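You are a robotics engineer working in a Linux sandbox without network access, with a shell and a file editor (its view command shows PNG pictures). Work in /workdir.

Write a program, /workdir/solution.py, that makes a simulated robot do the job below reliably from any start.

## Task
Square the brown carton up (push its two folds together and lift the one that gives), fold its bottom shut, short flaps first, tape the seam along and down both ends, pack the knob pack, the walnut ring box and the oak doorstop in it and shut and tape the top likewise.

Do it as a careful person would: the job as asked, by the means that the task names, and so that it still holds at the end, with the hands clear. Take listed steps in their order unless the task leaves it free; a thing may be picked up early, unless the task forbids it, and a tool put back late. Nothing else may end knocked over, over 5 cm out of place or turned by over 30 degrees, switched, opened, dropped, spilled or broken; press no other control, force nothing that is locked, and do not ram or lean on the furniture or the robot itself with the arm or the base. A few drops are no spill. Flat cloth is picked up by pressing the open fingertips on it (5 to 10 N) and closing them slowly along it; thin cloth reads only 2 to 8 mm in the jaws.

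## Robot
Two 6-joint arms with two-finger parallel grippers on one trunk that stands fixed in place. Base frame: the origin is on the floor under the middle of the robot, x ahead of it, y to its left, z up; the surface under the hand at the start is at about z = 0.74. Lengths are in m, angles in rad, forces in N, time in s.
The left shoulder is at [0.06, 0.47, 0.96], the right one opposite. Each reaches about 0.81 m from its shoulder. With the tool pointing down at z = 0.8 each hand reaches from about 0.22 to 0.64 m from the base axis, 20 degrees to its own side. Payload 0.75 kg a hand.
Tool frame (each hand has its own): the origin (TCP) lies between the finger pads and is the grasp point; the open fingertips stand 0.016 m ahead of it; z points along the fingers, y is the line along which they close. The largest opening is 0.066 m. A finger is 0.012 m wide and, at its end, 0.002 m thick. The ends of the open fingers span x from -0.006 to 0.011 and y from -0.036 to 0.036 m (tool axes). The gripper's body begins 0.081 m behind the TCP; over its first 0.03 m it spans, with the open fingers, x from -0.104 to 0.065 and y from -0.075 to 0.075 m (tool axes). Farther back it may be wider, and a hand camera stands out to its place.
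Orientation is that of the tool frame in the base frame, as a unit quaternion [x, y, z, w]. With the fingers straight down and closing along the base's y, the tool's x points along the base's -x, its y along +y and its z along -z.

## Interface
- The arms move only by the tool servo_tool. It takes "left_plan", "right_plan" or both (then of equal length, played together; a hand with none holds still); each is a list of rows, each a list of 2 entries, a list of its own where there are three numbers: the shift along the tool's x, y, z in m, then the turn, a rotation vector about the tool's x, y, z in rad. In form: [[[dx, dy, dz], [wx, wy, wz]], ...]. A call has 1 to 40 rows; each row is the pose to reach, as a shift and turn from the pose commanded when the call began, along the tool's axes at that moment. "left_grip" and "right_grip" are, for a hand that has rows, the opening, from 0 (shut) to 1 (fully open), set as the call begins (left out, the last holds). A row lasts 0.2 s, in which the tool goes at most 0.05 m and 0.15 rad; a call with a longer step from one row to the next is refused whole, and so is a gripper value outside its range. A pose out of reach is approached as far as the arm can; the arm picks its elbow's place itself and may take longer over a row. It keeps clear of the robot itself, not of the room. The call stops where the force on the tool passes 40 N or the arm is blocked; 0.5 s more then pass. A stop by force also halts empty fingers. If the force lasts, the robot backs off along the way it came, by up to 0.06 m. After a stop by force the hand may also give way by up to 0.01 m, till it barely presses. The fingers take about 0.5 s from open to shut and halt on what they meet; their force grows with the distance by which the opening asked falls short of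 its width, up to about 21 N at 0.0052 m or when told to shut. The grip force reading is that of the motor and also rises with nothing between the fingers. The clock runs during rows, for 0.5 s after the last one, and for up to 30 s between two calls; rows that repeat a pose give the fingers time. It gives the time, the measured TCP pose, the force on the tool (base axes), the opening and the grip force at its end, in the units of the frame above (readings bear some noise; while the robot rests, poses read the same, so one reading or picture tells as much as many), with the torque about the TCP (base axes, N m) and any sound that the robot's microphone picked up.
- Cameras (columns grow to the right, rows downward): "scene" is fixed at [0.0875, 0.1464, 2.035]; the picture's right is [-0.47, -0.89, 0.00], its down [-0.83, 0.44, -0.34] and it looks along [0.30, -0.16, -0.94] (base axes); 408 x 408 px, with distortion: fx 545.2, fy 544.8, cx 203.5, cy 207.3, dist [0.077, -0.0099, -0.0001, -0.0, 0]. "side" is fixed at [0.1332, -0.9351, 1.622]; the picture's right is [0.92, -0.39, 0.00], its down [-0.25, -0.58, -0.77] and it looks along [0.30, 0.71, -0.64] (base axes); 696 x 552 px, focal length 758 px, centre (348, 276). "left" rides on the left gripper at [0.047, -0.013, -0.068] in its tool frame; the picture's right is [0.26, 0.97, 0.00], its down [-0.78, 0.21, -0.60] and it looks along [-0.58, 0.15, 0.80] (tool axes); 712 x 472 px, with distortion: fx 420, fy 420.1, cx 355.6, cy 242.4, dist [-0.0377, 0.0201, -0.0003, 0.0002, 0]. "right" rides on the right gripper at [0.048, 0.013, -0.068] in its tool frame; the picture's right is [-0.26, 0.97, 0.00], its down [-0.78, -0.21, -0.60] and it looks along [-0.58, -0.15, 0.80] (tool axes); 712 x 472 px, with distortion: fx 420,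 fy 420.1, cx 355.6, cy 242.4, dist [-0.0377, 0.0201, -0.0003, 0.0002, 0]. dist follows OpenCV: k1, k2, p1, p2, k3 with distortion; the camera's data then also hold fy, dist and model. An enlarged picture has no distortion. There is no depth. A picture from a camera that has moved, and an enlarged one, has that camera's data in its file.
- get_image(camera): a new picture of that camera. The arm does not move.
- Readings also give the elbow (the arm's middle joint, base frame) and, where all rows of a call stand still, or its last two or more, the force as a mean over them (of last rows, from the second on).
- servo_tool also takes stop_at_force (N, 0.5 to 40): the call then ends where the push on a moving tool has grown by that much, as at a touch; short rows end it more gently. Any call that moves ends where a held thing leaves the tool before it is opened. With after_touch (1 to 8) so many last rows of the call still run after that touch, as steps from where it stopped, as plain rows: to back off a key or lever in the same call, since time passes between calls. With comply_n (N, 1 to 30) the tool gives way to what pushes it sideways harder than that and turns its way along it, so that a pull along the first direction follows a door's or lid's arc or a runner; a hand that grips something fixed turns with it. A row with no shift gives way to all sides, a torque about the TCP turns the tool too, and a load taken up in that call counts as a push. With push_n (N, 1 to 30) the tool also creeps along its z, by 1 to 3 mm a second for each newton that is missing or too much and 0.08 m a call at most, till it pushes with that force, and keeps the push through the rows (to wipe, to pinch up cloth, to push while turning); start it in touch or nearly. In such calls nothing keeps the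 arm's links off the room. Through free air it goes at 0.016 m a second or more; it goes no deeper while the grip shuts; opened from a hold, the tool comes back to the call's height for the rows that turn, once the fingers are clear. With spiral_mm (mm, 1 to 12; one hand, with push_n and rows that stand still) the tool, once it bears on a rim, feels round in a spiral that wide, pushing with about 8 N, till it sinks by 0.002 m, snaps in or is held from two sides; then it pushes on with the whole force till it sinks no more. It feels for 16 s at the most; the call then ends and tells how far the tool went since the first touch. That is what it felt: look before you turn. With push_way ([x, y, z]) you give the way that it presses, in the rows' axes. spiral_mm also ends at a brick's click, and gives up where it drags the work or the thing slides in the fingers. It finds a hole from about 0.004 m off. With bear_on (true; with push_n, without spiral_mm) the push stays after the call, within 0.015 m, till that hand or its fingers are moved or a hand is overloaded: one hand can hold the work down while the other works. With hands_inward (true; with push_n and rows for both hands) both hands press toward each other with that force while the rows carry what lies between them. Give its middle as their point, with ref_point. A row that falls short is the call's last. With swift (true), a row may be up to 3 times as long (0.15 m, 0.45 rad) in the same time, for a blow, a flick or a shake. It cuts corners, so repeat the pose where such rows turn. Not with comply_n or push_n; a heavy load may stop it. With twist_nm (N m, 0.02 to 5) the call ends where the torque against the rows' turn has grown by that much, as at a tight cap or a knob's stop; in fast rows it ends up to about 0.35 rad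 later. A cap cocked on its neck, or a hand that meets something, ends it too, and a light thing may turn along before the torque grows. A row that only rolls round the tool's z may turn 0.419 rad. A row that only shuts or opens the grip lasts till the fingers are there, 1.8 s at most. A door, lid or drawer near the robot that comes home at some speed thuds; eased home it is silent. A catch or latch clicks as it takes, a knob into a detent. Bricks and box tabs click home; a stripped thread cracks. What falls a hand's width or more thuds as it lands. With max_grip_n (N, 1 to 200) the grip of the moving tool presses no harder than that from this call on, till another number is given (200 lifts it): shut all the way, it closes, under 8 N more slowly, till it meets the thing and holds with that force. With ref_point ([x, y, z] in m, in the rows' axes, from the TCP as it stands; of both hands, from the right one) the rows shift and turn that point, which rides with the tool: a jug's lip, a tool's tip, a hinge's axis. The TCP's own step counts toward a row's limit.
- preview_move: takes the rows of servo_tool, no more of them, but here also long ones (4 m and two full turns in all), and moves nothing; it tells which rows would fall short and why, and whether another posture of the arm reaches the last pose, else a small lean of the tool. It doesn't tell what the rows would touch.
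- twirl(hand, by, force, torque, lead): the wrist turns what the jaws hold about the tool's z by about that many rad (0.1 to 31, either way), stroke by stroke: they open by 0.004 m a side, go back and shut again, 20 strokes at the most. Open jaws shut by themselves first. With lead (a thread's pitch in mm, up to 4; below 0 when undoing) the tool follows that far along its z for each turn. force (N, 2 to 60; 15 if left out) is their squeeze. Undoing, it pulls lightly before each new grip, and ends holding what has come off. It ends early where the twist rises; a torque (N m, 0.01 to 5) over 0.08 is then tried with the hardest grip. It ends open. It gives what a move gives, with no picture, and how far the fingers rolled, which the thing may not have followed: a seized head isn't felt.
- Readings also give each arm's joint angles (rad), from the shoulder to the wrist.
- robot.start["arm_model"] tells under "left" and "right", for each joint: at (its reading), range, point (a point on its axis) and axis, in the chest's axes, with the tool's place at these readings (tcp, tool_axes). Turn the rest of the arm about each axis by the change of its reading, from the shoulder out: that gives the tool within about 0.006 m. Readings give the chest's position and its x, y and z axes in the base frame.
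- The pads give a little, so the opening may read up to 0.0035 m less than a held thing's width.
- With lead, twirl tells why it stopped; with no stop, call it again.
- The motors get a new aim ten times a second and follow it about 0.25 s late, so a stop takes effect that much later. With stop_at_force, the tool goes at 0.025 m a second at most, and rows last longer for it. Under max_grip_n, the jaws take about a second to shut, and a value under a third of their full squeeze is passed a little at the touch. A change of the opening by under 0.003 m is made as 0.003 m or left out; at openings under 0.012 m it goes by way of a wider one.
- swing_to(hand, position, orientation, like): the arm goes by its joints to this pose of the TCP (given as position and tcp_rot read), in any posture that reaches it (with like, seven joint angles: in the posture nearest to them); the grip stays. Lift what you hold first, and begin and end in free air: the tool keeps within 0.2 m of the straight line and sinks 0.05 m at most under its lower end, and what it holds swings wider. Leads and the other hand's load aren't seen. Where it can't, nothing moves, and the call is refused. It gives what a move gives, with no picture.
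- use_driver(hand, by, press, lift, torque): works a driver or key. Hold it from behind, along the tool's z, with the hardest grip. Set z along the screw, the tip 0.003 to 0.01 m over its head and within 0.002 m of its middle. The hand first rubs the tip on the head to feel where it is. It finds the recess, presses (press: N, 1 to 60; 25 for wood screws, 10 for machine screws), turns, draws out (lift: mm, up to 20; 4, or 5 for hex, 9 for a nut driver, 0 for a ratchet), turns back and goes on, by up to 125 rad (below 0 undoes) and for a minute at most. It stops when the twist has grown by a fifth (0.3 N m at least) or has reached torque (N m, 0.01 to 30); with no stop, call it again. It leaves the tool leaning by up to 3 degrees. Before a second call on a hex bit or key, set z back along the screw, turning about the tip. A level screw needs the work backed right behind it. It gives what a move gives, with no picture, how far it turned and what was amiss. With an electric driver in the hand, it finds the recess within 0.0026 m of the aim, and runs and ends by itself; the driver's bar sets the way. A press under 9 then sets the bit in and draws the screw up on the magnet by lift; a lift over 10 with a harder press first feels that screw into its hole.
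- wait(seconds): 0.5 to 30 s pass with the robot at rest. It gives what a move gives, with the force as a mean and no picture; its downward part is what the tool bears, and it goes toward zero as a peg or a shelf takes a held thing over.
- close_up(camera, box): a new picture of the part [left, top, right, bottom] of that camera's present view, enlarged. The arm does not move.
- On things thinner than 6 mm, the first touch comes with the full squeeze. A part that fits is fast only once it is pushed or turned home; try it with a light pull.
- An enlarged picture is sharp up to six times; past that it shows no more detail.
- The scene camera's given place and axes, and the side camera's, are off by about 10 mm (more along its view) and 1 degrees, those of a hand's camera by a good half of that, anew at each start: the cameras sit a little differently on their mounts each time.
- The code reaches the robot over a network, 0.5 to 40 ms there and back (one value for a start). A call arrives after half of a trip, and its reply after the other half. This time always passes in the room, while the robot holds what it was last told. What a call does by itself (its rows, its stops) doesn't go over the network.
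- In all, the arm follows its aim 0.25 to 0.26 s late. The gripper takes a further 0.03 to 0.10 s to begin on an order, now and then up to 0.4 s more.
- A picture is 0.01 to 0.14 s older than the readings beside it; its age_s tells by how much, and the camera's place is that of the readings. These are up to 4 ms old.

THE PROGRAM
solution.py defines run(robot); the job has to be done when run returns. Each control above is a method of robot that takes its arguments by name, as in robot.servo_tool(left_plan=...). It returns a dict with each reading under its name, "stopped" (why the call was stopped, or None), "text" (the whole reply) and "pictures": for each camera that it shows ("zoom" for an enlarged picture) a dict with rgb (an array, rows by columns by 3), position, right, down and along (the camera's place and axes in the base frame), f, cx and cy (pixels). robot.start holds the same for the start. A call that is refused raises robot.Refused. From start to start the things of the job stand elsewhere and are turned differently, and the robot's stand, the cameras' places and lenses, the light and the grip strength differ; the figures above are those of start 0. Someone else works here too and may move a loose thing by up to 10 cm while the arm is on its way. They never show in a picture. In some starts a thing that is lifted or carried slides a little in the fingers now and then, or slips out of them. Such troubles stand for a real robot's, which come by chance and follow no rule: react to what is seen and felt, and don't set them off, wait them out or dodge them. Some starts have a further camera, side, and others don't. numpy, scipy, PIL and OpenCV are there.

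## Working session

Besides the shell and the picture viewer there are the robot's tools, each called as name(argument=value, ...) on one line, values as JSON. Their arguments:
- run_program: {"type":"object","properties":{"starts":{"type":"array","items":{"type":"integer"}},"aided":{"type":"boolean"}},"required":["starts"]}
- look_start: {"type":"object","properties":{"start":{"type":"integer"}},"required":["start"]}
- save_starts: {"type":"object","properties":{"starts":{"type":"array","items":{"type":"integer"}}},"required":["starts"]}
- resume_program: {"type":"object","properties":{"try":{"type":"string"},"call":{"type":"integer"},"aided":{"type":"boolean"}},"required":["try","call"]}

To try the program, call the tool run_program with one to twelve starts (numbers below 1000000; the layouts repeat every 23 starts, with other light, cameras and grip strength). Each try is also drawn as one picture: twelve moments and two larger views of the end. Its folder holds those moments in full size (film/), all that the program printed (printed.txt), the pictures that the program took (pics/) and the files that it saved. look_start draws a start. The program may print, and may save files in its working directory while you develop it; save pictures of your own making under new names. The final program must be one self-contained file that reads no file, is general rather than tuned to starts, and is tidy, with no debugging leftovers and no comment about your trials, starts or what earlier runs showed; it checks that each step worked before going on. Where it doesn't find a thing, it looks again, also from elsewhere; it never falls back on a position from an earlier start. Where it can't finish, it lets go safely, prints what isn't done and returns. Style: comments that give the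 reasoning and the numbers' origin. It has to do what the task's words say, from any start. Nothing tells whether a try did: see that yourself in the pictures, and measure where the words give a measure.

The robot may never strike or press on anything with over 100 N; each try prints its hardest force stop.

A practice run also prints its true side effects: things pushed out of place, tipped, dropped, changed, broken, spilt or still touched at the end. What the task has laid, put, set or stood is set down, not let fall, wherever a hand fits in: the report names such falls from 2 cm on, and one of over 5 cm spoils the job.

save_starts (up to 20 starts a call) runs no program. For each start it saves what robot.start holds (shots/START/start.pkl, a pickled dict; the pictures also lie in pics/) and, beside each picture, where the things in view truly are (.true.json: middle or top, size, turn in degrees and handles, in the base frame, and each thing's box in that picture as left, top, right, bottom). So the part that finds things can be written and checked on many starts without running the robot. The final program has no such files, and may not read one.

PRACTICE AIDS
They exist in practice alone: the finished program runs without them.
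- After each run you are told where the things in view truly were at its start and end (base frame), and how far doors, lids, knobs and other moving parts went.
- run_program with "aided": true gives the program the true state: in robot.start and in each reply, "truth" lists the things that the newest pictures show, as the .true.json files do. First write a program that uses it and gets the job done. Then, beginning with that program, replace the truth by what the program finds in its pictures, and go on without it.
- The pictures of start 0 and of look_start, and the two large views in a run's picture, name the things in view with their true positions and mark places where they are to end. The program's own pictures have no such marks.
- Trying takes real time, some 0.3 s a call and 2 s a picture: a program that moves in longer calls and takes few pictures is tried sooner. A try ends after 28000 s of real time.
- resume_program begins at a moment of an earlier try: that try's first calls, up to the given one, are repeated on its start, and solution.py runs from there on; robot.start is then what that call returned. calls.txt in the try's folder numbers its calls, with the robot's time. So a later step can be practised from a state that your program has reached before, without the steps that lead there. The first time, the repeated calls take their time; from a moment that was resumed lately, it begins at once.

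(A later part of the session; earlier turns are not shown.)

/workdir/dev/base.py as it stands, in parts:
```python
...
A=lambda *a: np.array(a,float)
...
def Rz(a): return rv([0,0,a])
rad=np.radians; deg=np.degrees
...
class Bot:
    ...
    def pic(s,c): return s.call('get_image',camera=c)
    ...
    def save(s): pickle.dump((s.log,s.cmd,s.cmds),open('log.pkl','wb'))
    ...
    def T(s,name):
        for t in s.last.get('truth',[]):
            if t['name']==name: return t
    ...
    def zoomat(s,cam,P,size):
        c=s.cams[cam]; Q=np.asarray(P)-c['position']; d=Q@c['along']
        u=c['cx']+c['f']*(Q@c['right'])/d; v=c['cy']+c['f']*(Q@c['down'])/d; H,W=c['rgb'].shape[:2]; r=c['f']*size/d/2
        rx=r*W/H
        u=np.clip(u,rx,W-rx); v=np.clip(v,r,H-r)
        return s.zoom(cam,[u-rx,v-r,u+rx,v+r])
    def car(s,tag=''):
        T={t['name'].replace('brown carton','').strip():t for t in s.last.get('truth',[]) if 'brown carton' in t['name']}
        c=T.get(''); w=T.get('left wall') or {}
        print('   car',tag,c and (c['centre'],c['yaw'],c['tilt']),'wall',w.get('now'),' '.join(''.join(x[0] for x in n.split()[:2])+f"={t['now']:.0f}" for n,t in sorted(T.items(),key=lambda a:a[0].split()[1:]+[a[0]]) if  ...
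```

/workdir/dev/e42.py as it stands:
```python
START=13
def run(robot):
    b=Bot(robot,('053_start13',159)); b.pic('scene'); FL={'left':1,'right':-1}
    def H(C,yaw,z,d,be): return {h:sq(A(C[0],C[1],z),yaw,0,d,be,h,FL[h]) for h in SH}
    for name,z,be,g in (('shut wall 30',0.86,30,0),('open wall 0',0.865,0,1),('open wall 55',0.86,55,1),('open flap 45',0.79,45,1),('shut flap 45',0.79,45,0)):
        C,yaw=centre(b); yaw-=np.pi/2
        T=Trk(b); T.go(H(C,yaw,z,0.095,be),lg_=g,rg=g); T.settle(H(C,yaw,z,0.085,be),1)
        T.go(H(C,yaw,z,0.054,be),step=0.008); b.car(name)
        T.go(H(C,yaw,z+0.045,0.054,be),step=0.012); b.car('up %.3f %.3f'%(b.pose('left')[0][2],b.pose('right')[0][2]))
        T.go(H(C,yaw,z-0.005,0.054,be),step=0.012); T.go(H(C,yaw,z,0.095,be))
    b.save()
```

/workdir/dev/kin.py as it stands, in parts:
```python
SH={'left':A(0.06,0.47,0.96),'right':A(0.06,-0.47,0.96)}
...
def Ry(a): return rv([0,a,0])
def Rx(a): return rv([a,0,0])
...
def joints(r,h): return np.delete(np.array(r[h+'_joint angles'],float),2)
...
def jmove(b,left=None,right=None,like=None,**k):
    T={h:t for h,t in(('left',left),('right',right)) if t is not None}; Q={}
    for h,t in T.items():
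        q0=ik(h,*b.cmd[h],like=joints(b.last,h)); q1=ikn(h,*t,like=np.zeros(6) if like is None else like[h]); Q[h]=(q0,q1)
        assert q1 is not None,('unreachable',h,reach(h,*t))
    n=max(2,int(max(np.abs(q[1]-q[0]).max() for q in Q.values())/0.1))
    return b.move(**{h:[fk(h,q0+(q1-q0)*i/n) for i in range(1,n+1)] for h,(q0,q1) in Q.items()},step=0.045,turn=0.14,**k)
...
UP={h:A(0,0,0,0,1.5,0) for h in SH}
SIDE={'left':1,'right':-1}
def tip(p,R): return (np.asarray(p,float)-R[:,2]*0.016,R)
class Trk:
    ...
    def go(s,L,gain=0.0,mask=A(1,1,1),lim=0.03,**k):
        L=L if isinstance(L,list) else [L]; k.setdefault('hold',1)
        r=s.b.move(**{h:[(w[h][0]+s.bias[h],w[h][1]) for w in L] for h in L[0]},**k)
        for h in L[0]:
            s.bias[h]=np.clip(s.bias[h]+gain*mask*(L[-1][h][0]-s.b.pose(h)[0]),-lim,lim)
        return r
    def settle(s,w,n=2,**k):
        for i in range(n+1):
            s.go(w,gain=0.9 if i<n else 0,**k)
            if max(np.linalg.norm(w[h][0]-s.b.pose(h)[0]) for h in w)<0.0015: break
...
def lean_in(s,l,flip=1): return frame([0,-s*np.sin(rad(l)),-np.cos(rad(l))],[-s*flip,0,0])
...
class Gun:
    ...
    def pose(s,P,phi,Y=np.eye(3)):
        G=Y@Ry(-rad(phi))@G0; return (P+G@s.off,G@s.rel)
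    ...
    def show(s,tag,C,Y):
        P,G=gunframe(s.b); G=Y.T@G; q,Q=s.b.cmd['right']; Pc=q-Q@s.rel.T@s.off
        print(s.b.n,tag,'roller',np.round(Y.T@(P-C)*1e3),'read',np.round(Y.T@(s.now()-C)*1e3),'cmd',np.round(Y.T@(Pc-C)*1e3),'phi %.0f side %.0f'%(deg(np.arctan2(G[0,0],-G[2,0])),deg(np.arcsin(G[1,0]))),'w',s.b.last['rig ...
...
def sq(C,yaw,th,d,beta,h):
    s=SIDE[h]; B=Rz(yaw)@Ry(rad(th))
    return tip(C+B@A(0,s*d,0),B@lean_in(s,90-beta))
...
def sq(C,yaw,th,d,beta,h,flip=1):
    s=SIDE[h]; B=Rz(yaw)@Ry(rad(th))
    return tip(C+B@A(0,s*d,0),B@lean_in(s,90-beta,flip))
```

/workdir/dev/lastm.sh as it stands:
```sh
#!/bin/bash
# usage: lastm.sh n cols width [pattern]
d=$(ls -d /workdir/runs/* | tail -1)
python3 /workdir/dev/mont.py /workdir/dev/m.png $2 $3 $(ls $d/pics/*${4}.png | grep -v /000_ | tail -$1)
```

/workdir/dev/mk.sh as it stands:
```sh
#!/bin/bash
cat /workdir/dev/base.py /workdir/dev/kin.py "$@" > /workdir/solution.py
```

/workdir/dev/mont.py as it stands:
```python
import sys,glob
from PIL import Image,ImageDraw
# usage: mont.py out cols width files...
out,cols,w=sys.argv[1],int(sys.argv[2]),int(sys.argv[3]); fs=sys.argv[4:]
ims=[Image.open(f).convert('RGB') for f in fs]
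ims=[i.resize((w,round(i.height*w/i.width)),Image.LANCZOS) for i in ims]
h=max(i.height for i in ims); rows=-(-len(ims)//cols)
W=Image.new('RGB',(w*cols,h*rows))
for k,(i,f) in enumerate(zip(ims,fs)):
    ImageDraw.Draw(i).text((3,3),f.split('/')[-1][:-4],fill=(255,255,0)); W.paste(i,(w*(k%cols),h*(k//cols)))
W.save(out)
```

resume_program(try="053_start13", call=159, aided=true)

```text
start 13: the program crashed; ended at 279 s after 1 calls; force stops 0; side effects: none; picture: runs/056_start13/film.png
truly, at the start (base frame, m): brown carton middle [0.39, -0.09, 0.742], turned -90.0 degrees; knob pack middle [0.55, 0.005, 0.756], turned 97.0 degrees; brown carton inside top [0.348, -0.09, 0.808], turned -90.0 degrees; walnut ring box middle [0.393, 0.183, 0.759], turned 20.0 degrees; oak doorstop middle [0.466, 0.117, 0.757], turned 88.0 degrees; brown carton front bottom flap middle [0.309, -0.09, 0.742], turned to 0.0 degrees (shut 90.0, open 0.0); brown carton left bottom flap middle [0.313, -0.06, 0.748], turned to 0.0 degrees (shut 90.0, open 0.0); brown carton back bottom flap middle [0.309, -0.22, 0.75], turned to 0.0 degrees (shut 90.0, open 0.0); brown carton left wall middle [0.39, -0.06, 0.748], turned to 2.0 degrees (shut 90.0, open 0.0); brown carton back wall middle [0.39, -0.22, 0.75], turned to 178.0 degrees (shut 90.0, open 0.0); brown carton left top flap middle [0.467, -0.06, 0.748], turned to 0.0 degrees (shut 90.0, open 0.0); brown carton front top flap middle [0.471, -0.09, 0.742], turned to 0.0 degrees (shut 90.0, open 0.0); brown carton back top flap middle [0.471, -0.22, 0.75], turned to 0.0 degrees (shut 90.0, open 0.0); red tape gun middle [0.434, -0.461, 0.769], turned 10.0 degrees; carton leaflet middle [0.719, -0.155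, 0.873], turned -90.0 degrees
truly, at the end (base frame, m): brown carton middle [0.339, -0.088, 0.854], turned -32.0 degrees; knob pack middle [0.598, 0.008, 0.756], turned 90.0 degrees; brown carton inside top [0.375, -0.031, 0.896], turned -32.0 degrees; walnut ring box middle [0.393, 0.183, 0.759], turned 20.0 degrees; oak doorstop middle [0.466, 0.117, 0.757], turned 88.0 degrees; brown carton back wall middle [0.416, 0.022, 0.854], turned to 93.0 degrees (shut 90.0, open 0.0); brown carton back bottom flap middle [0.398, -0.006, 0.902], turned to 90.4 degrees (shut 90.0, open 0.0); brown carton front bottom flap middle [0.357, -0.06, 0.902], turned to 90.3 degrees (shut 90.0, open 0.0); brown carton front top flap middle [0.34, -0.087, 0.773], turned to 1.6 degrees (shut 90.0, open 0.0); brown carton back top flap middle [0.416, 0.022, 0.773], turned to 0.2 degrees (shut 90.0, open 0.0); brown carton right bottom flap middle [0.432, -0.065, 0.898], turned to 90.0 degrees (shut 90.0, open 0.0); brown carton left bottom flap middle [0.323, -0.001, 0.898], turned to 90.0 degrees (shut 90.0, open 0.0); brown carton right wall middle [0.46, -0.084, 0.854], turned to 87.0 degrees (shut 90.0, open 0.0); brown carton left wall middle [0.295, 0.018, 0.854], turned to 87.0 degrees (shut 90.0, open 0.0); brown carton right top flap middle [0.46, -0.084, 0.777], turned to -0.0 degrees (shut 90.0, open 0.0); brown carton left top flap middle [0.295, 0.018, 0.777], turned to 0.0 degrees (shut 90.0, open 0.0)
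truly, parts that move: brown carton front bottom flap turns from 90 (shut) to 0 (open) degrees: 0 at the start, 0 to 90.3 on the way, 90.3 at the end; brown carton left bottom flap turns from 90 (shut) to 0 (open) degrees: 0 at the start, 0 to 90 on the way, 90 at the end; brown carton back bottom flap turns from 90 (shut) to 0 (open) degrees: 0 at the start, 0 to 90.4 on the way, 90.4 at the end; brown carton left wall turns from 90 (shut) to 0 (open) degrees: 2 at the start, 2 to 87 on the way, 87 at the end; brown carton back wall turns from 90 (shut) to 0 (open) degrees: 178 at the start, 93 to 178 on the way, 93 at the end; brown carton left top flap turns from 90 (shut) to 0 (open) degrees: 0 at the start, 0 to 0 on the way, 0 at the end; brown carton front top flap turns from 90 (shut) to 0 (open) degrees: 0 at the start, 0 to 1.6 on the way, 1.6 at the end; brown carton back top flap turns from 90 (shut) to 0 (open) degrees: 0 at the start, 0 to 0.2 on the way, 0.2 at the end
Traceback (most recent call last):
  File "solution.py", line 265, in run
    C,yaw=centre(b); yaw-=np.pi/2
          ~~~~~~^^^
  File "solution.py", line 184, in centre
    p,q=A(*l['centre']),A(*r['centre']); d=p-q
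                           ~^^^^^^^^^^
TypeError: 'NoneType' object is not subscriptable
```

```bash
cd /workdir; cat >> dev/kin.py <<'E'
def box(b):
    "centre and seam yaw of the squared carton, from the truth of whatever walls show"
    for n,d in(('',(0,0.067)),(' back wall',(0,-0.067)),(' left wall',(0.097,0)),(' right wall',(-0.097,0))):
        t=b.T('brown carton'+n)
        if t and n=='': return A(*t['centre'])+Rz(rad(t['yaw']))@A(*d,0)*(1 if b.T('brown carton inside') is None or (A(*b.T('brown carton inside')['centre'])-A(*t['centre']))@Rz(rad(t['yaw']))[:,1]>0 else -1),rad(t['yaw'])
E
sed -i 's/C,yaw=centre(b); yaw-=np.pi\/2/t=b.T("brown carton"); yaw=rad(t["yaw"]); C=A(*t["centre"])+Rz(yaw)@A(0,0.067,0)/' dev/e42.py; dev/mk.sh dev/e42.py
```

```text
(no output)
```

resume_program(try="053_start13", call=159, aided=true)

```text
start 13: the program ran to its end; ended at 326 s after 36 calls; force stops 0; side effects: none; picture: runs/057_start13/film.png
truly, at the start (base frame, m): brown carton middle [0.39, -0.09, 0.742], turned -90.0 degrees; knob pack middle [0.55, 0.005, 0.756], turned 97.0 degrees; brown carton inside top [0.348, -0.09, 0.808], turned -90.0 degrees; walnut ring box middle [0.393, 0.183, 0.759], turned 20.0 degrees; oak doorstop middle [0.466, 0.117, 0.757], turned 88.0 degrees; brown carton front bottom flap middle [0.309, -0.09, 0.742], turned to 0.0 degrees (shut 90.0, open 0.0); brown carton left bottom flap middle [0.313, -0.06, 0.748], turned to 0.0 degrees (shut 90.0, open 0.0); brown carton back bottom flap middle [0.309, -0.22, 0.75], turned to 0.0 degrees (shut 90.0, open 0.0); brown carton left wall middle [0.39, -0.06, 0.748], turned to 2.0 degrees (shut 90.0, open 0.0); brown carton back wall middle [0.39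, -0.22, 0.75], turned to 178.0 degrees (shut 90.0, open 0.0); brown carton left top flap middle [0.467, -0.06, 0.748], turned to 0.0 degrees (shut 90.0, open 0.0); brown carton front top flap middle [0.471, -0.09, 0.742], turned to 0.0 degrees (shut 90.0, open 0.0); brown carton back top flap middle [0.471, -0.22, 0.75], turned to 0.0 degrees (shut 90.0, open 0.0); red tape gun middle [0.434, -0.461, 0.769], turned 10.0 degrees; carton leaflet middle [0.719, -0.155, 0.873], turned -90.0 degrees
truly, at the end (base frame, m): brown carton middle [0.356, -0.062, 0.854], turned -36.0 degrees; knob pack middle [0.598, 0.008, 0.756], turned 90.0 degrees; brown carton inside top [0.395, -0.008, 0.896], turned -36.0 degrees; walnut ring box middle [0.393, 0.183, 0.759], turned 20.0 degrees; oak doorstop middle [0.447, 0.108, 0.757], turned 95.0 degrees; brown carton front top flap middle [0.356, -0.062, 0.773], turned to 1.5 degrees (shut 90.0, open 0.0); brown carton back wall middle [0.44, 0.042, 0.854], turned to 93.0 degrees (shut 90.0, open 0.0); brown carton back top flap middle [0.439, 0.041, 0.773], turned to 1.4 degrees (shut 90.0, open 0.0); brown carton back bottom flap middle [0.42, 0.015, 0.902], turned to 90.2 degrees (shut 90.0, open 0.0); brown carton front bottom flap middle [0.375, -0.035, 0.902], turned to 90.2 degrees (shut 90.0, open 0.0); brown carton left bottom flap middle [0.346, 0.026, 0.898], turned to 89.9 degrees (shut 90.0, open 0.0); brown carton left wall middle [0.32, 0.047, 0.854], turned to 87.0 degrees (shut 90.0, open 0.0); brown carton left top flap middle [0.32, 0.047, 0.777], turned to 0.0 degrees (shut 90.0, open 0.0); brown carton right bottom flap middle [0.45, -0.047, 0.898], turned to 89.9 degrees (shut 90.0, open 0.0); brown carton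 right top flap middle [0.476, -0.068, 0.777], turned to -0.0 degrees (shut 90.0, open 0.0); brown carton right wall middle [0.476, -0.067, 0.854], turned to 87.0 degrees (shut 90.0, open 0.0)
truly, parts that move: brown carton front bottom flap turns from 90 (shut) to 0 (open) degrees: 0 at the start, 0 to 90.3 on the way, 90.2 at the end; brown carton left bottom flap turns from 90 (shut) to 0 (open) degrees: 0 at the start, 0 to 90 on the way, 89.9 at the end; brown carton back bottom flap turns from 90 (shut) to 0 (open) degrees: 0 at the start, 0 to 90.4 on the way, 90.2 at the end; brown carton left wall turns from 90 (shut) to 0 (open) degrees: 2 at the start, 2 to 87 on the way, 87 at the end; brown carton back wall turns from 90 (shut) to 0 (open) degrees: 178 at the start, 93 to 178 on the way, 93 at the end; brown carton left top flap turns from 90 (shut) to 0 (open) degrees: 0 at the start, 0 to 0 on the way, 0 at the end; brown carton front top flap turns from 90 (shut) to 0 (open) degrees: 0 at the start, -1.8 to 13.8 on the way, 1.5 at the end; brown carton back top flap turns from 90 (shut) to 0 (open) degrees: 0 at the start, 0 to 2.4 on the way, 1.4 at the end
   car shut wall 30 ([0.344, -0.082, 0.854], -33.0, 90) wall 87.0 bb=90 fb=90 lb=90 rb=90 bt=0 ft=1 lt=0 rt=-0
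   car up 0.900 0.896 ([0.344, -0.082, 0.854], -33.0, 89) wall 87.0 bb=90 fb=90 lb=90 rb=90 bt=0 ft=0 lt=0 rt=-0
   car open wall 0 ([0.348, -0.079, 0.854], -35.0, 90) wall 87.0 bb=90 fb=90 lb=90 rb=90 bt=2 ft=-2 lt=0 rt=-0
   car up 0.898 0.899 ([0.351, -0.077, 0.887], -35.0, 88) wall 87.0 bb=90 fb=90 lb=90 rb=90 bt=1 ft=-1 lt=0 rt=-0
  REACH right row 9 (row 9: the arm can't take that pose from this posture; short by 0.002 m and 0.14 rad)
  REACH right row 1 (row 1: the arm can't take that pose from this posture; short by 0.017 m and 0.105 rad)
  REACH right row 1 (row 1: the arm can't take that pose from this posture; short by 0.029 m and 0.122 rad)
  REACH right row 1 (row 1: the arm can't take that pose from this posture; short by 0.005 m and 0.017 rad)
   car open wall 55 ([0.345, -0.084, 0.854], -33.0, 90) wall 87.0 bb=90 fb=90 lb=90 rb=90 bt=1 ft=2 lt=0 rt=-0
  REACH right row 1 (row 1: the arm can't take that pose from this posture; short by 0.009 m and 0.017 rad)
   car up 0.876 0.870 ([0.345, -0.084, 0.854], -33.0, 90) wall 87.0 bb=90 fb=90 lb=90 rb=90 bt=1 ft=2 lt=0 rt=-0
  REACH right row 1 (row 1: the arm can't take that pose from this posture; short by 0.008 m and 0.017 rad)
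  REACH right row 1 (row 1: the arm can't take that pose from this posture; short by 0.005 m and 0.052 rad)
  REACH right row 1 (row 1: the arm can't take that pose from this posture; short by 0.021 m and 0.017 rad)
  REACH right row 1 (row 1: the arm can't take that pose from this posture; short by 0.021 m and 0.017 rad)
   car open flap 45 ([0.342, -0.087, 0.853], -34.0, 85) wall 87.0 bb=90 fb=90 lb=90 rb=90 bt=1 ft=7 lt=0 rt=-0
   car up 0.854 0.800 ([0.341, -0.094, 0.852], -33.0, 72) wall 87.0 bb=90 fb=90 lb=90 rb=90 bt=1 ft=5 lt=0 rt=-0
   car shut flap 45 ([0.352, -0.067, 0.853], -37.0, 82) wall 87.0 bb=90 fb=90 lb=90 rb=90 bt=1 ft=4 lt=0 rt=-0
   car up 0.854 0.828 ([0.35, -0.069, 0.864], -36.0, 77) wall 87.0 bb=90 fb=90 lb=90 rb=90 bt=1 ft=1 lt=0 rt=-0
```

```bash
cd /workdir
cat > dev/e40.py <<'E'
START=13
def run(robot):
    b=Bot(robot,('053_start13',159)); b.pic('scene')
    C=A(0.3755,-0.031,0.785); FL={'left':1,'right':-1}
    def H(C,yaw,th,d,be): return {h:sq(C,rad(yaw),th,d,be,h,FL[h]) for h in SH}
    T=Trk(b); T.go(H(C+A(0,0,0.03),-32,0,0.09,35)); T.settle(H(C,-32,0,0.082,35),1); b.show()
    for h in SH: T.bias[h][2]+=0.004
    T.go(H(C,-32,0,0.054,35),step=0.005); b.show(); b.car('sq')
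    E=A(0.385,-0.04,0)
    def path(f):
        z=np.interp(f,[0,0.2,0.8,1],[0.785,0.91,0.92,0.875]); th=np.interp(f,[0.18,0.88],[0,-180]); c=C+(E-C)*min(1,f*2); c[2]=z
        return H(c,np.interp(f,[0.1,0.3,1],[-32,-15,-15]),th,0.054,np.interp(f,[0,0.2,0.85,1],[35,20,-20,-25]))
    F=np.linspace(0,1,41)
    for k in range(5):
        r=T.go([path(f) for f in F[8*k+1:8*k+9]],step=0.015,turn=0.1); b.pic('side'); b.show(); b.car(k)
        if r['stopped']: b.save(); return
    T.go(H(E+A(0,0,0.855),-15,-180,0.054,-25),step=0.005); b.car(); b.show()
    T.go(H(E+A(0,0,0.86),-15,-180,0.1,-25),step=0.008); b.car()
    T.go(H(E+A(0,0,0.98),-15,-180,0.17,-35)); b.pic('side'); b.zoomat('scene',C,0.35); b.car()
    b.save()
E
dev/mk.sh dev/e40.py
```

```text
(no output)
```

resume_program(try="053_start13", call=159, aided=true)

```text
start 13: the program ran to its end; ended at 309 s after 20 calls; force stops 0; side effects: none; picture: runs/058_start13/film.png
truly, at the start (base frame, m): brown carton middle [0.39, -0.09, 0.742], turned -90.0 degrees; knob pack middle [0.55, 0.005, 0.756], turned 97.0 degrees; brown carton inside top [0.348, -0.09, 0.808], turned -90.0 degrees; walnut ring box middle [0.393, 0.183, 0.759], turned 20.0 degrees; oak doorstop middle [0.466, 0.117, 0.757], turned 88.0 degrees; brown carton front bottom flap middle [0.309, -0.09, 0.742], turned to 0.0 degrees (shut 90.0, open 0.0); brown carton left bottom flap middle [0.313, -0.06, 0.748], turned to 0.0 degrees (shut 90.0, open 0.0); brown carton back bottom flap middle [0.309, -0.22, 0.75], turned to 0.0 degrees (shut 90.0, open 0.0); brown carton left wall middle [0.39, -0.06, 0.748], turned to 2.0 degrees (shut 90.0, open 0.0); brown carton back wall middle [0.39, -0.22, 0.75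], turned to 178.0 degrees (shut 90.0, open 0.0); brown carton left top flap middle [0.467, -0.06, 0.748], turned to 0.0 degrees (shut 90.0, open 0.0); brown carton front top flap middle [0.471, -0.09, 0.742], turned to 0.0 degrees (shut 90.0, open 0.0); brown carton back top flap middle [0.471, -0.22, 0.75], turned to 0.0 degrees (shut 90.0, open 0.0); red tape gun middle [0.434, -0.461, 0.769], turned 10.0 degrees; carton leaflet middle [0.719, -0.155, 0.873], turned -90.0 degrees
truly, at the end (base frame, m): brown carton middle [0.563, -0.22, 0.838], turned 92.0 degrees; knob pack middle [0.598, 0.008, 0.756], turned 90.0 degrees; walnut ring box middle [0.393, 0.183, 0.759], turned 20.0 degrees; oak doorstop middle [0.45, 0.091, 0.757], turned 90.0 degrees; brown carton left top flap middle [0.484, -0.161, 0.935], turned to 0.0 degrees (shut 90.0, open 0.0); brown carton front top flap middle [0.482, -0.222, 0.838], turned to 1.4 degrees (shut 90.0, open 0.0); brown carton left wall middle [0.561, -0.158, 0.935], turned to 87.0 degrees (shut 90.0, open 0.0); brown carton back top flap middle [0.477, -0.09, 0.839], turned to 1.2 degrees (shut 90.0, open 0.0); brown carton right top flap middle [0.483, -0.152, 0.742], turned to 1.3 degrees (shut 90.0, open 0.0); brown carton back wall middle [0.559, -0.087, 0.839], turned to 93.0 degrees (shut 90.0, open 0.0); brown carton front bottom flap middle [0.61, -0.186, 0.84], turned to 90.2 degrees (shut 90.0, open 0.0); brown carton back bottom flap middle [0.608, -0.118, 0.837], turned to 90.3 degrees (shut 90.0, open 0.0); brown carton right wall middle [0.561, -0.149, 0.742], turned to 87.0 degrees (shut 90.0, open 0.0); red tape gun middle [0.438, -0.458, 0.769], turned 10.0 degrees; brown carton right bottom flap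 middle [0.605, -0.147, 0.775], turned to 90.0 degrees (shut 90.0, open 0.0); drawer leaflet middle [0.711, 0.3, 0.873], turned 90.0 degrees
truly, parts that move: brown carton front bottom flap turns from 90 (shut) to 0 (open) degrees: 0 at the start, 0 to 90.3 on the way, 90.2 at the end; brown carton left bottom flap turns from 90 (shut) to 0 (open) degrees: 0 at the start, 0 to 90 on the way, 90 at the end; brown carton back bottom flap turns from 90 (shut) to 0 (open) degrees: 0 at the start, 0 to 90.4 on the way, 90.3 at the end; brown carton left wall turns from 90 (shut) to 0 (open) degrees: 2 at the start, 2 to 87 on the way, 87 at the end; brown carton back wall turns from 90 (shut) to 0 (open) degrees: 178 at the start, 93 to 178 on the way, 93 at the end; brown carton left top flap turns from 90 (shut) to 0 (open) degrees: 0 at the start, 0 to 0 on the way, 0 at the end; brown carton front top flap turns from 90 (shut) to 0 (open) degrees: 0 at the start, 0 to 1.6 on the way, 1.4 at the end; brown carton back top flap turns from 90 (shut) to 0 (open) degrees: 0 at the start, 0 to 1.2 on the way, 1.2 at the end
163  l p[0.427 0.049 0.794] e[1. 1. 2.] r[-0.1  0.2  0.1] F[-6.1, 3.5, 1.9] w0.0657
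163  r p[ 0.326 -0.112  0.795] e[ 2. -2.  3.] r[-0.1  0.3 -0.4] F[-1.8, -3.3, 2.7] w0.0657
164  l p[0.416 0.03  0.794] e[ 6.  6. -2.] r[0.1 0.2 0.5] F[-2.2, 1.8, 0.8] w0.0657
164  r p[ 0.342 -0.09   0.797] e[ 2. -4.  1.] r[-0.5  0.2 -0.4] F[-1.4, -2.8, 2.2] w0.0657
   car sq ([0.449, -0.156, 0.884], -27.0, 85) wall 87.0 bb=90 fb=90 lb=90 rb=90 bt=1 ft=2 lt=0 rt=-0
166  l p[0.405 0.024 0.909] e[-1. -3. -8.] r[ 0.4  0.7 -0.5] F[5.5, -2.9, -1.6] w0.0657
166  r p[ 0.35  -0.093  0.914] e[-0.  3. -3.] r[-0.3  0.6  0.2] F[2.9, 2.4, -2.7] w0.0657
   car 0 ([0.563, -0.22, 0.838], 92.0, 87) wall 87.0 bb=90 fb=90 lb=90 rb=90 bt=1 ft=1 lt=0 rt=1
168  l p[0.395 0.027 0.918] e[-4. -1.  1.] r[-0.1  0.4 -0.4] F[-4.6, 2.8, 0.9] w0.0657
168  r p[ 0.362 -0.101  0.92 ] e[-1.  3.  3.] r[0.3 0.  0.2] F[-1.3, -1.8, 2.1] w0.0657
   car 1 ([0.563, -0.22, 0.838], 92.0, 87) wall 87.0 bb=90 fb=90 lb=90 rb=90 bt=1 ft=1 lt=0 rt=1
170  l p[0.402 0.024 0.921] e[-2. -2.  2.] r[ 0.   0.6 -0.1] F[-4.2, 3.5, 2.4] w0.0657
170  r p[ 0.365 -0.104  0.918] e[-3.  2. -1.] r[0.1 0.8 0.4] F[-2.0, -0.8, 0.0] w0.0657
   car 2 ([0.563, -0.22, 0.838], 92.0, 87) wall 87.0 bb=90 fb=90 lb=90 rb=90 bt=1 ft=1 lt=0 rt=1
172  l p[0.407 0.025 0.92 ] e[ 3.  0. -6.] r[0.3 1.  0.3] F[5.2, -3.1, -2.6] w0.0657
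172  r p[ 0.37  -0.107  0.921] e[ 2. -1. -6.] r[-0.2  1.2 -0.4] F[2.0, 0.2, -3.0] w0.0657
   car 3 ([0.563, -0.22, 0.838], 92.0, 87) wall 87.0 bb=90 fb=90 lb=90 rb=90 bt=1 ft=1 lt=0 rt=1
174  l p[0.405 0.025 0.889] e[3. 0. 5.] r[-0.6 -0.2  0.4] F[-1.0, 1.7, 0.9] w0.0657
174  r p[ 0.368 -0.106  0.886] e[ 1. -1.  2.] r[ 0.1  0.2 -0.1] F[-2.6, -2.8, 1.3] w0.0657
   car 4 ([0.563, -0.22, 0.838], 92.0, 87) wall 87.0 bb=90 fb=90 lb=90 rb=90 bt=1 ft=1 lt=0 rt=1
   car  ([0.563, -0.22, 0.838], 92.0, 87) wall 87.0 bb=90 fb=90 lb=90 rb=90 bt=1 ft=1 lt=0 rt=1
175  l p[0.404 0.025 0.869] e[2. 1. 5.] r[-0.3  0.   0.3] F[-0.7, 1.6, 1.7] w0.0657
175  r p[ 0.368 -0.106  0.866] e[ 1. -1.  2.] r[-0.1  0.3 -0.4] F[-2.4, -2.2, 2.5] w0.0657
   car  ([0.563, -0.22, 0.838], 92.0, 87) wall 87.0 bb=90 fb=90 lb=90 rb=90 bt=1 ft=1 lt=0 rt=1
   car  ([0.563, -0.22, 0.838], 92.0, 87) wall 87.0 bb=90 fb=90 lb=90 bt=1 ft=1 lt=0 rt=1
```

```bash
cd /workdir; dev/lastm.sh 8 4 400
```

```text
(no output)
```

View /workdir/dev/m.png

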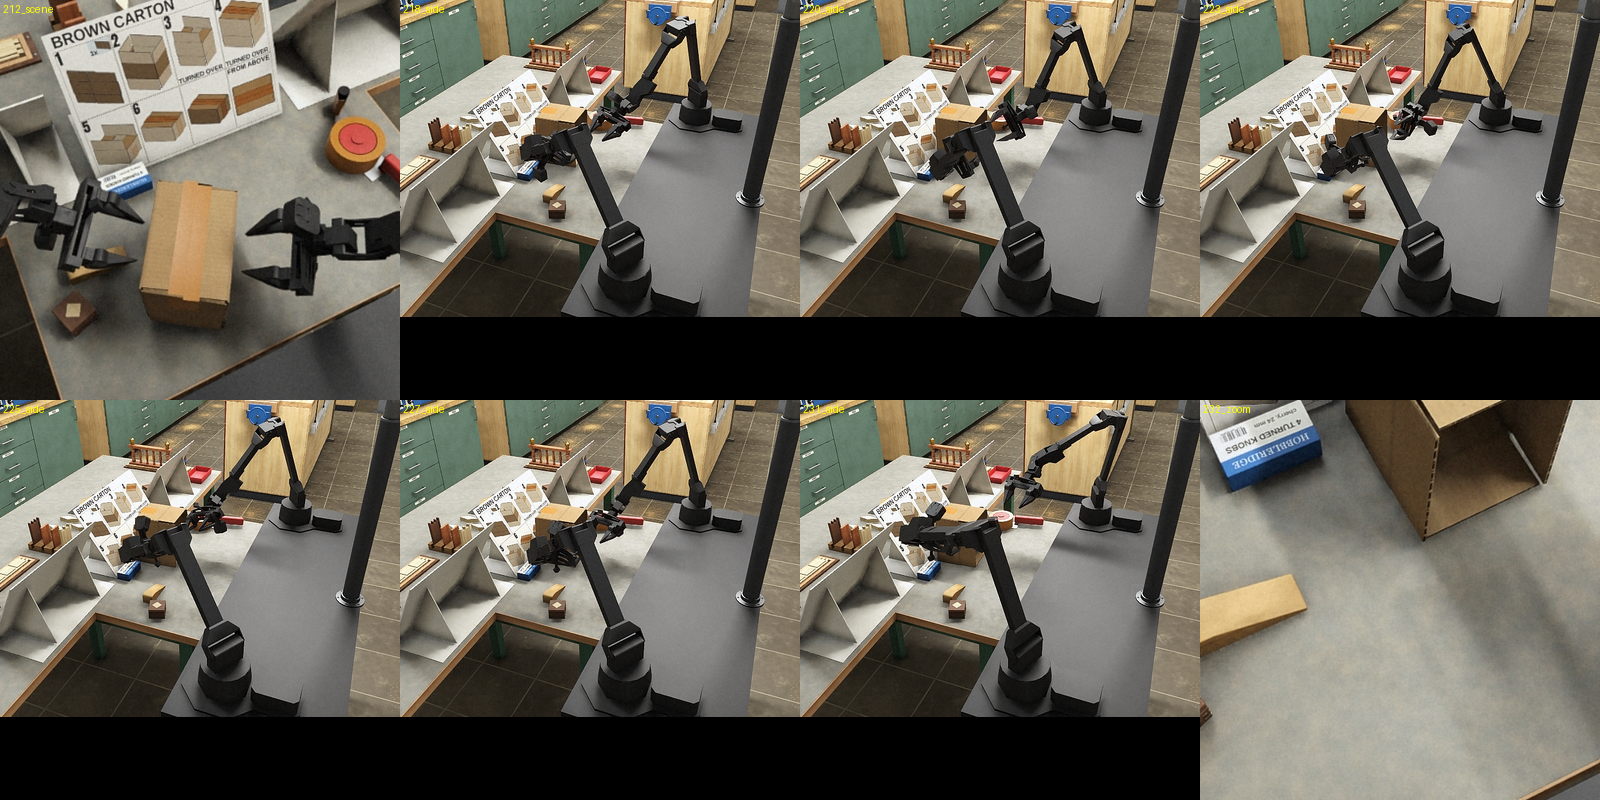

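```bash
cd /workdir
cat >> dev/kin.py <<'E'
def box(b):
    t=b.T('brown carton'); k=b.T('brown carton back wall'); c=A(*t['centre'])
    if k: d=A(*k['centre'])-c; c=c+d/2
    yaw=(rad(t['yaw'])+np.pi*0.75)%np.pi-np.pi*0.75
    if not k: c=c+Rz(yaw)@A(0,0.067,0)*np.sign((A(*b.T('brown carton left wall')['centre'])-c)@Rz(yaw)[:,1])
    return c,yaw
def repose(b,C,yaw,E,to,z,lean=40):
    def H(C,yaw,d,z):
        Y=Rz(yaw); c=A(C[0],C[1],z)
        return {'left':tip(c+Y@A(0,d,0),Y@lean_in(1,lean)),'right':tip(c+Y@A(0,-d,0),Rz(rad(10))@lean_in(-1,lean))}
    jmove(b,**H(C,yaw,0.1,z+0.09),like=UP,lg_=1,rg=0)
    T=Trk(b); T.settle(H(C,yaw,0.088,z),1); T.go(H(C,yaw,0.066,z),step=0.008); b.car('sq')
    T.go([H(C+(E-C)*f,yaw+(to-yaw)*f,0.066,z) for f in np.linspace(0,1,9)[1:]],step=0.01); b.car('turned')
    T.go([H(E,to,0.095,z),H(E,to,0.12,z+0.09)])
E
cat > dev/e42.py <<'E'
START=13
def run(robot):
    b=Bot(robot,('053_start13',154)); b.pic('scene')
    C,yaw=box(b); repose(b,C,yaw,A(0.38,-0.06,0),0,0.87)
    def H(C,yaw,z,d,be): return {h:sq(A(C[0],C[1],z),yaw,0,d,be,h,1) for h in SH}
    C,yaw=box(b); jmove(b,**H(C,yaw,0.95,0.12,0),like=UP,lg_=1,rg=1); b.pic('scene'); print(joints(b.last,'left'),joints(b.last,'right'))
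    for be in (0,8,16,-8,-14):
        C,yaw=box(b); z=0.87
        T=Trk(b); T.go(H(C,yaw,z,0.095,be)); T.settle(H(C,yaw,z,0.085,be),1)
        T.go(H(C,yaw,z,0.054,be),step=0.008); b.car(be)
        T.go(H(C,yaw,z+0.035,0.054,be),step=0.012); b.car('up %.3f %.3f'%(b.pose('left')[0][2],b.pose('right')[0][2]))
        T.go(H(C,yaw,z-0.005,0.054,be),step=0.012); T.go(H(C,yaw,z,0.095,be))
    b.save()
E
dev/mk.sh dev/e42.py; sed -n 150,160p runs/053_start13/calls.txt
```

```text
150 255.4 s servo_tool
151 257.2 s servo_tool
152 262.6 s servo_tool
153 264.0 s servo_tool
154 266.0 s servo_tool
155 274.5 s servo_tool
156 277.1 s servo_tool
157 277.1 s get_image
158 278.4 s servo_tool
159 279.4 s servo_tool
160 281.5 s servo_tool
```

resume_program(try="053_start13", call=154, aided=true)

```text
start 13: the program ran to its end; ended at 329 s after 44 calls; force stops 11, the hardest at 48 N; side effects: none; picture: runs/059_start13/film.png
truly, at the start (base frame, m): brown carton middle [0.39, -0.09, 0.742], turned -90.0 degrees; knob pack middle [0.55, 0.005, 0.756], turned 97.0 degrees; brown carton inside top [0.348, -0.09, 0.808], turned -90.0 degrees; walnut ring box middle [0.393, 0.183, 0.759], turned 20.0 degrees; oak doorstop middle [0.466, 0.117, 0.757], turned 88.0 degrees; brown carton front bottom flap middle [0.309, -0.09, 0.742], turned to 0.0 degrees (shut 90.0, open 0.0); brown carton left bottom flap middle [0.313, -0.06, 0.748], turned to 0.0 degrees (shut 90.0, open 0.0); brown carton back bottom flap middle [0.309, -0.22, 0.75], turned to 0.0 degrees (shut 90.0, open 0.0); brown carton left wall middle [0.39, -0.06, 0.748], turned to 2.0 degrees (shut 90.0, open 0.0); brown carton back wall middle [0.39, -0.22, 0.75], turned to 178.0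 degrees (shut 90.0, open 0.0); brown carton left top flap middle [0.467, -0.06, 0.748], turned to 0.0 degrees (shut 90.0, open 0.0); brown carton front top flap middle [0.471, -0.09, 0.742], turned to 0.0 degrees (shut 90.0, open 0.0); brown carton back top flap middle [0.471, -0.22, 0.75], turned to 0.0 degrees (shut 90.0, open 0.0); red tape gun middle [0.434, -0.461, 0.769], turned 10.0 degrees; carton leaflet middle [0.719, -0.155, 0.873], turned -90.0 degrees
truly, at the end (base frame, m): brown carton middle [0.434, 0.004, 0.875], turned -31.0 degrees; knob pack middle [0.598, 0.008, 0.756], turned 90.0 degrees; brown carton inside top [0.456, 0.04, 0.809], turned -31.0 degrees; walnut ring box middle [0.391, 0.202, 0.759], turned 16.0 degrees; oak doorstop middle [0.53, 0.073, 0.757], turned 90.0 degrees; brown carton front bottom flap middle [0.459, 0.045, 0.842], turned to 90.2 degrees (shut 90.0, open 0.0); brown carton front top flap middle [0.392, -0.066, 0.875], turned to 0.7 degrees (shut 90.0, open 0.0); brown carton right top flap middle [0.48, -0.114, 0.809], turned to -0.0 degrees (shut 90.0, open 0.0); brown carton left bottom flap middle [0.405, 0.073, 0.81], turned to 89.8 degrees (shut 90.0, open 0.0); brown carton back bottom flap middle [0.464, 0.042, 0.775], turned to 90.1 degrees (shut 90.0, open 0.0); brown carton right bottom flap middle [0.514, 0.007, 0.807], turned to 89.8 degrees (shut 90.0, open 0.0); brown carton left wall middle [0.354, 0.052, 0.808], turned to 87.0 degrees (shut 90.0, open 0.0); brown carton right wall middle [0.52, -0.048, 0.808], turned to 87.0 degrees (shut 90.0, open 0.0); brown carton back top flap middle [0.398, -0.069, 0.743], turned to 1.3 degrees (shut 90.0, open 0.0); brown carton back wall middle [0.44,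 0.0, 0.742], turned to 93.0 degrees (shut 90.0, open 0.0); brown carton left top flap middle [0.314, -0.014, 0.808], turned to 0.0 degrees (shut 90.0, open 0.0)
truly, parts that move: brown carton front bottom flap turns from 90 (shut) to 0 (open) degrees: 0 at the start, 0 to 90.3 on the way, 90.2 at the end; brown carton left bottom flap turns from 90 (shut) to 0 (open) degrees: 0 at the start, 0 to 90 on the way, 89.8 at the end; brown carton back bottom flap turns from 90 (shut) to 0 (open) degrees: 0 at the start, 0 to 90.4 on the way, 90.1 at the end; brown carton left wall turns from 90 (shut) to 0 (open) degrees: 2 at the start, 2 to 87 on the way, 87 at the end; brown carton back wall turns from 90 (shut) to 0 (open) degrees: 178 at the start, 93 to 178 on the way, 93 at the end; brown carton left top flap turns from 90 (shut) to 0 (open) degrees: 0 at the start, 0 to 0 on the way, 0 at the end; brown carton front top flap turns from 90 (shut) to 0 (open) degrees: 0 at the start, -0.2 to 1.6 on the way, 0.7 at the end; brown carton back top flap turns from 90 (shut) to 0 (open) degrees: 0 at the start, -8.8 to 2.9 on the way, 1.3 at the end
ommanded pose is now the measured one
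   car 0 ([0.389, -0.127, 0.854], -2.0, 89) wall 87.0 bb=90 fb=90 lb=90 rb=90 bt=0 lt=0
   car up 0.896 0.887 ([0.396, -0.128, 0.871], 0.0, 98) wall 87.0 bb=90 fb=90 lb=90 rb=90 bt=-5 lt=0
  STOP stopped in row 5 (left hand): the force on the tool passed its limit at 48 N (the readings are from after the stop); the commanded pose is now the measured one
   car 8 ([0.409, -0.13, 0.854], -3.0, 90) wall 87.0 bb=90 fb=90 lb=90 rb=90 bt=0 lt=0
   car up 0.888 0.905 ([0.414, -0.131, 0.885], -2.0, 96) wall 87.0 bb=90 fb=90 lb=90 rb=90 bt=-0 lt=0
   car 16 ([0.419, -0.129, 0.854], -5.0, 90) wall 87.0 bb=90 fb=90 lb=90 rb=90 bt=1 lt=0
   car up 0.896 0.903 ([0.42, -0.129, 0.854], -5.0, 90) wall 87.0 bb=90 fb=90 lb=90 rb=90 bt=1 lt=0
  STOP stopped in row 5 (right hand): the force on the tool passed its limit at 40 N (the readings are from after the stop); the commanded pose is now the measured one
  STOP stopped in row 3 (left hand): the force on the tool passed its limit at 40 N (the readings are from after the stop); the commanded pose is now the measured one
  STOP stopped in row 11 (left hand): the force on the tool passed its limit at 40 N (the readings are from after the stop); the commanded pose is now the measured one
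   car -8 ([0.428, -0.126, 0.855], -6.0, 90) wall 87.0 bb=90 fb=90 lb=90 rb=90 bt=3 lt=0
   car up 0.899 0.885 ([0.429, -0.127, 0.869], -5.0, 97) wall 87.0 bb=90 fb=90 lb=90 rb=90 bt=-9 lt=0
  STOP stopped in row 5 (left hand): the force on the tool passed its limit at 40 N (the readings are from after the stop); the commanded pose is now the measured one
  STOP stopped in row 3 (right hand): the force on the tool passed its limit at 40 N (the readings are from after the stop); the commanded pose is now the measured one
  STOP stopped in row 2 (right hand): the force on the tool passed its limit at 40 N (the readings are from after the stop); the commanded pose is now the measured one
  STOP stopped in row 10 (right hand): the force on the tool passed its limit at 42 N (the readings are from after the stop); the commanded pose is now the measured one
   car -14 ([0.428, -0.007, 0.882], -20.0, 177) wall 87.0 bb=90 fb=90 lb=90 rb=90 bt=1 lt=0
   car up 0.881 0.879 ([0.435, 0.005, 0.882], -28.0, 176) wall 87.0 bb=90 fb=90 lb=90 rb=90 bt=1 lt=0
  STOP stopped in row 4 (right hand): the force on the tool passed its limit at 44 N (the readings are from after the stop); the commanded pose is now the measured one
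```

```bash
cd /workdir; head -9 runs/059_start13/printed.txt; ls runs/059_start13/film
```

```text
   car sq ([0.34, -0.087, 0.854], -32.0, 90) wall 87.0 bb=90 fb=90 lb=90 rb=90 bt=0 ft=-0 lt=0
   car turned ([0.387, -0.126, 0.854], -1.0, 90) wall 87.0 bb=90 fb=90 lb=90 rb=90 bt=0 ft=-0 lt=0
[0.525 0.531 1.932 1.974 1.271 0.604] [0.237 0.429 2.155 1.782 1.45  0.534]
  STOP stopped in row 2 (left hand): the force on the tool passed its limit at 40 N (the readings are from after the stop); the commanded pose is now the measured one
  STOP stopped in row 9 (left hand): the force on the tool passed its limit at 40 N (the readings are from after the stop); the commanded pose is now the measured one
   car 0 ([0.389, -0.127, 0.854], -2.0, 89) wall 87.0 bb=90 fb=90 lb=90 rb=90 bt=0 lt=0
   car up 0.896 0.887 ([0.396, -0.128, 0.871], 0.0, 98) wall 87.0 bb=90 fb=90 lb=90 rb=90 bt=-5 lt=0
  STOP stopped in row 5 (left hand): the force on the tool passed its limit at 48 N (the readings are from after the stop); the commanded pose is now the measured one
   car 8 ([0.409, -0.13, 0.854], -3.0, 90) wall 87.0 bb=90 fb=90 lb=90 rb=90 bt=0 lt=0
00_243s.png
01_257s.png
02_257s.png
03_266s.png
04_281s.png
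05_281s.png
06_281s.png
07_281s.png
08_297s.png
09_315s.png
10_315s.png
11_329s.png
```

View /workdir/runs/059_start13/film.png

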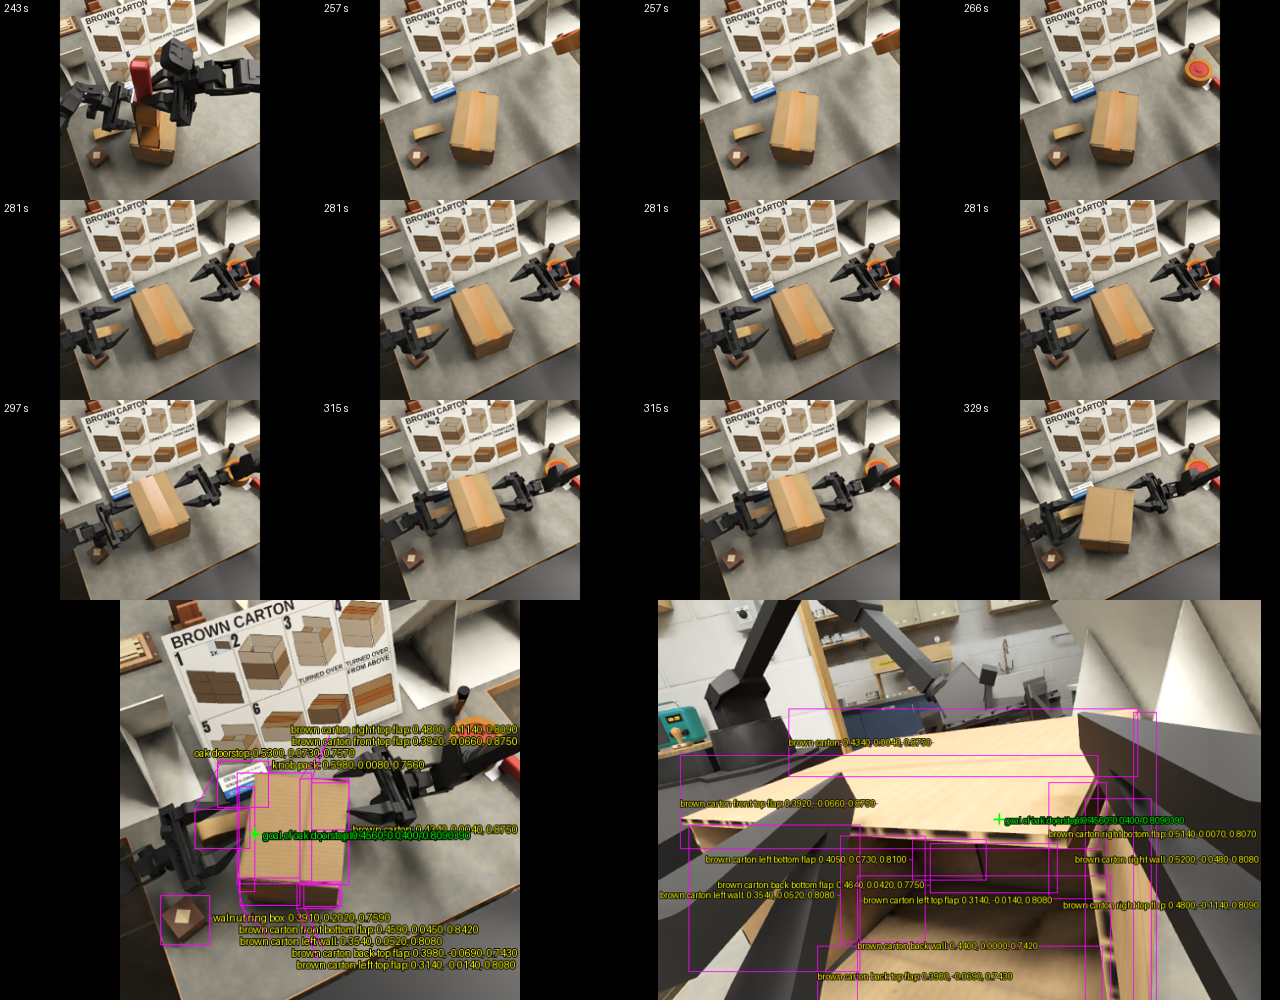

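```bash
cd /workdir
cat >> dev/kin.py <<'E'
NEG={h:A(0,0,0,0,-1,0) for h in SH}
def rollhands(C,yaw,th,d,err=(0,0)):
    "end-on squeeze; th=0: big camera up"
    return {h:tip(C+Rz(yaw)@A(0,s*d,0),Rz(yaw)@Rx(-s*rad(err[0]))@Rz(s*rad(err[1]))@Ry(rad(th))@lean_in(s,90,-1)) for h,s in SIDE.items()}
E
cat > dev/e43.py <<'E'
START=13
def run(robot):
    b=Bot(robot,('059_start13',162)); b.pic('scene')
    C,yaw=box(b); C[2]=0.83; print(C,yaw)
    H=lambda z,th,d: rollhands(A(C[0],C[1],z),yaw,th,d)
    jmove(b,**H(0.95,90,0.11),like=NEG,lg_=0.35,rg=0.35); b.pic('scene'); print(joints(b.last,'left'),joints(b.last,'right'))
    T=Trk(b); T.go(H(0.85,90,0.09),gain=0.8); T.settle(H(0.828,90,0.082),1); b.show(); b.pic('side')
    T.go(H(0.828,90,0.054),step=0.006); b.show(); b.car('sq')
    for h in SH: T.bias[h][2]=0.006
    def path(a):
        c,s=np.cos(rad(a)),np.sin(rad(a))
        return H(0.752+0.099*abs(s)+max(0.088*c,-0.074*c),90-a,0.054)
    T.go(path(0),step=0.01); b.car()
    for k in range(4):
        r=T.go([path(a) for a in np.linspace(45*k,45*k+45,10)[1:]],step=0.015,turn=0.1); b.pic('side'); b.show(); b.car(k)
        if r['stopped']: b.save(); return
    T.go(H(0.815,-90,0.054),step=0.005); b.car(); b.show()
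    T.go(H(0.82,-90,0.1),step=0.008); b.car()
    T.go(H(0.98,-90,0.17)); b.pic('side'); b.zoomat('scene',C,0.35); b.car()
    b.save()
E
dev/mk.sh dev/e43.py; sed -n 155,166p runs/059_start13/calls.txt
```

```text
155 266.0 s get_image
156 269.8 s servo_tool
157 271.3 s servo_tool
158 272.2 s servo_tool
159 273.6 s servo_tool
160 275.9 s servo_tool
161 277.7 s servo_tool
162 280.6 s servo_tool
163 280.7 s get_image
164 282.0 s servo_tool
165 283.0 s servo_tool
166 284.1 s servo_tool
```

```bash
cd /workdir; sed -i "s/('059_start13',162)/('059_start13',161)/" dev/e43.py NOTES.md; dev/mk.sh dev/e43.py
```

```text
(no output)
```

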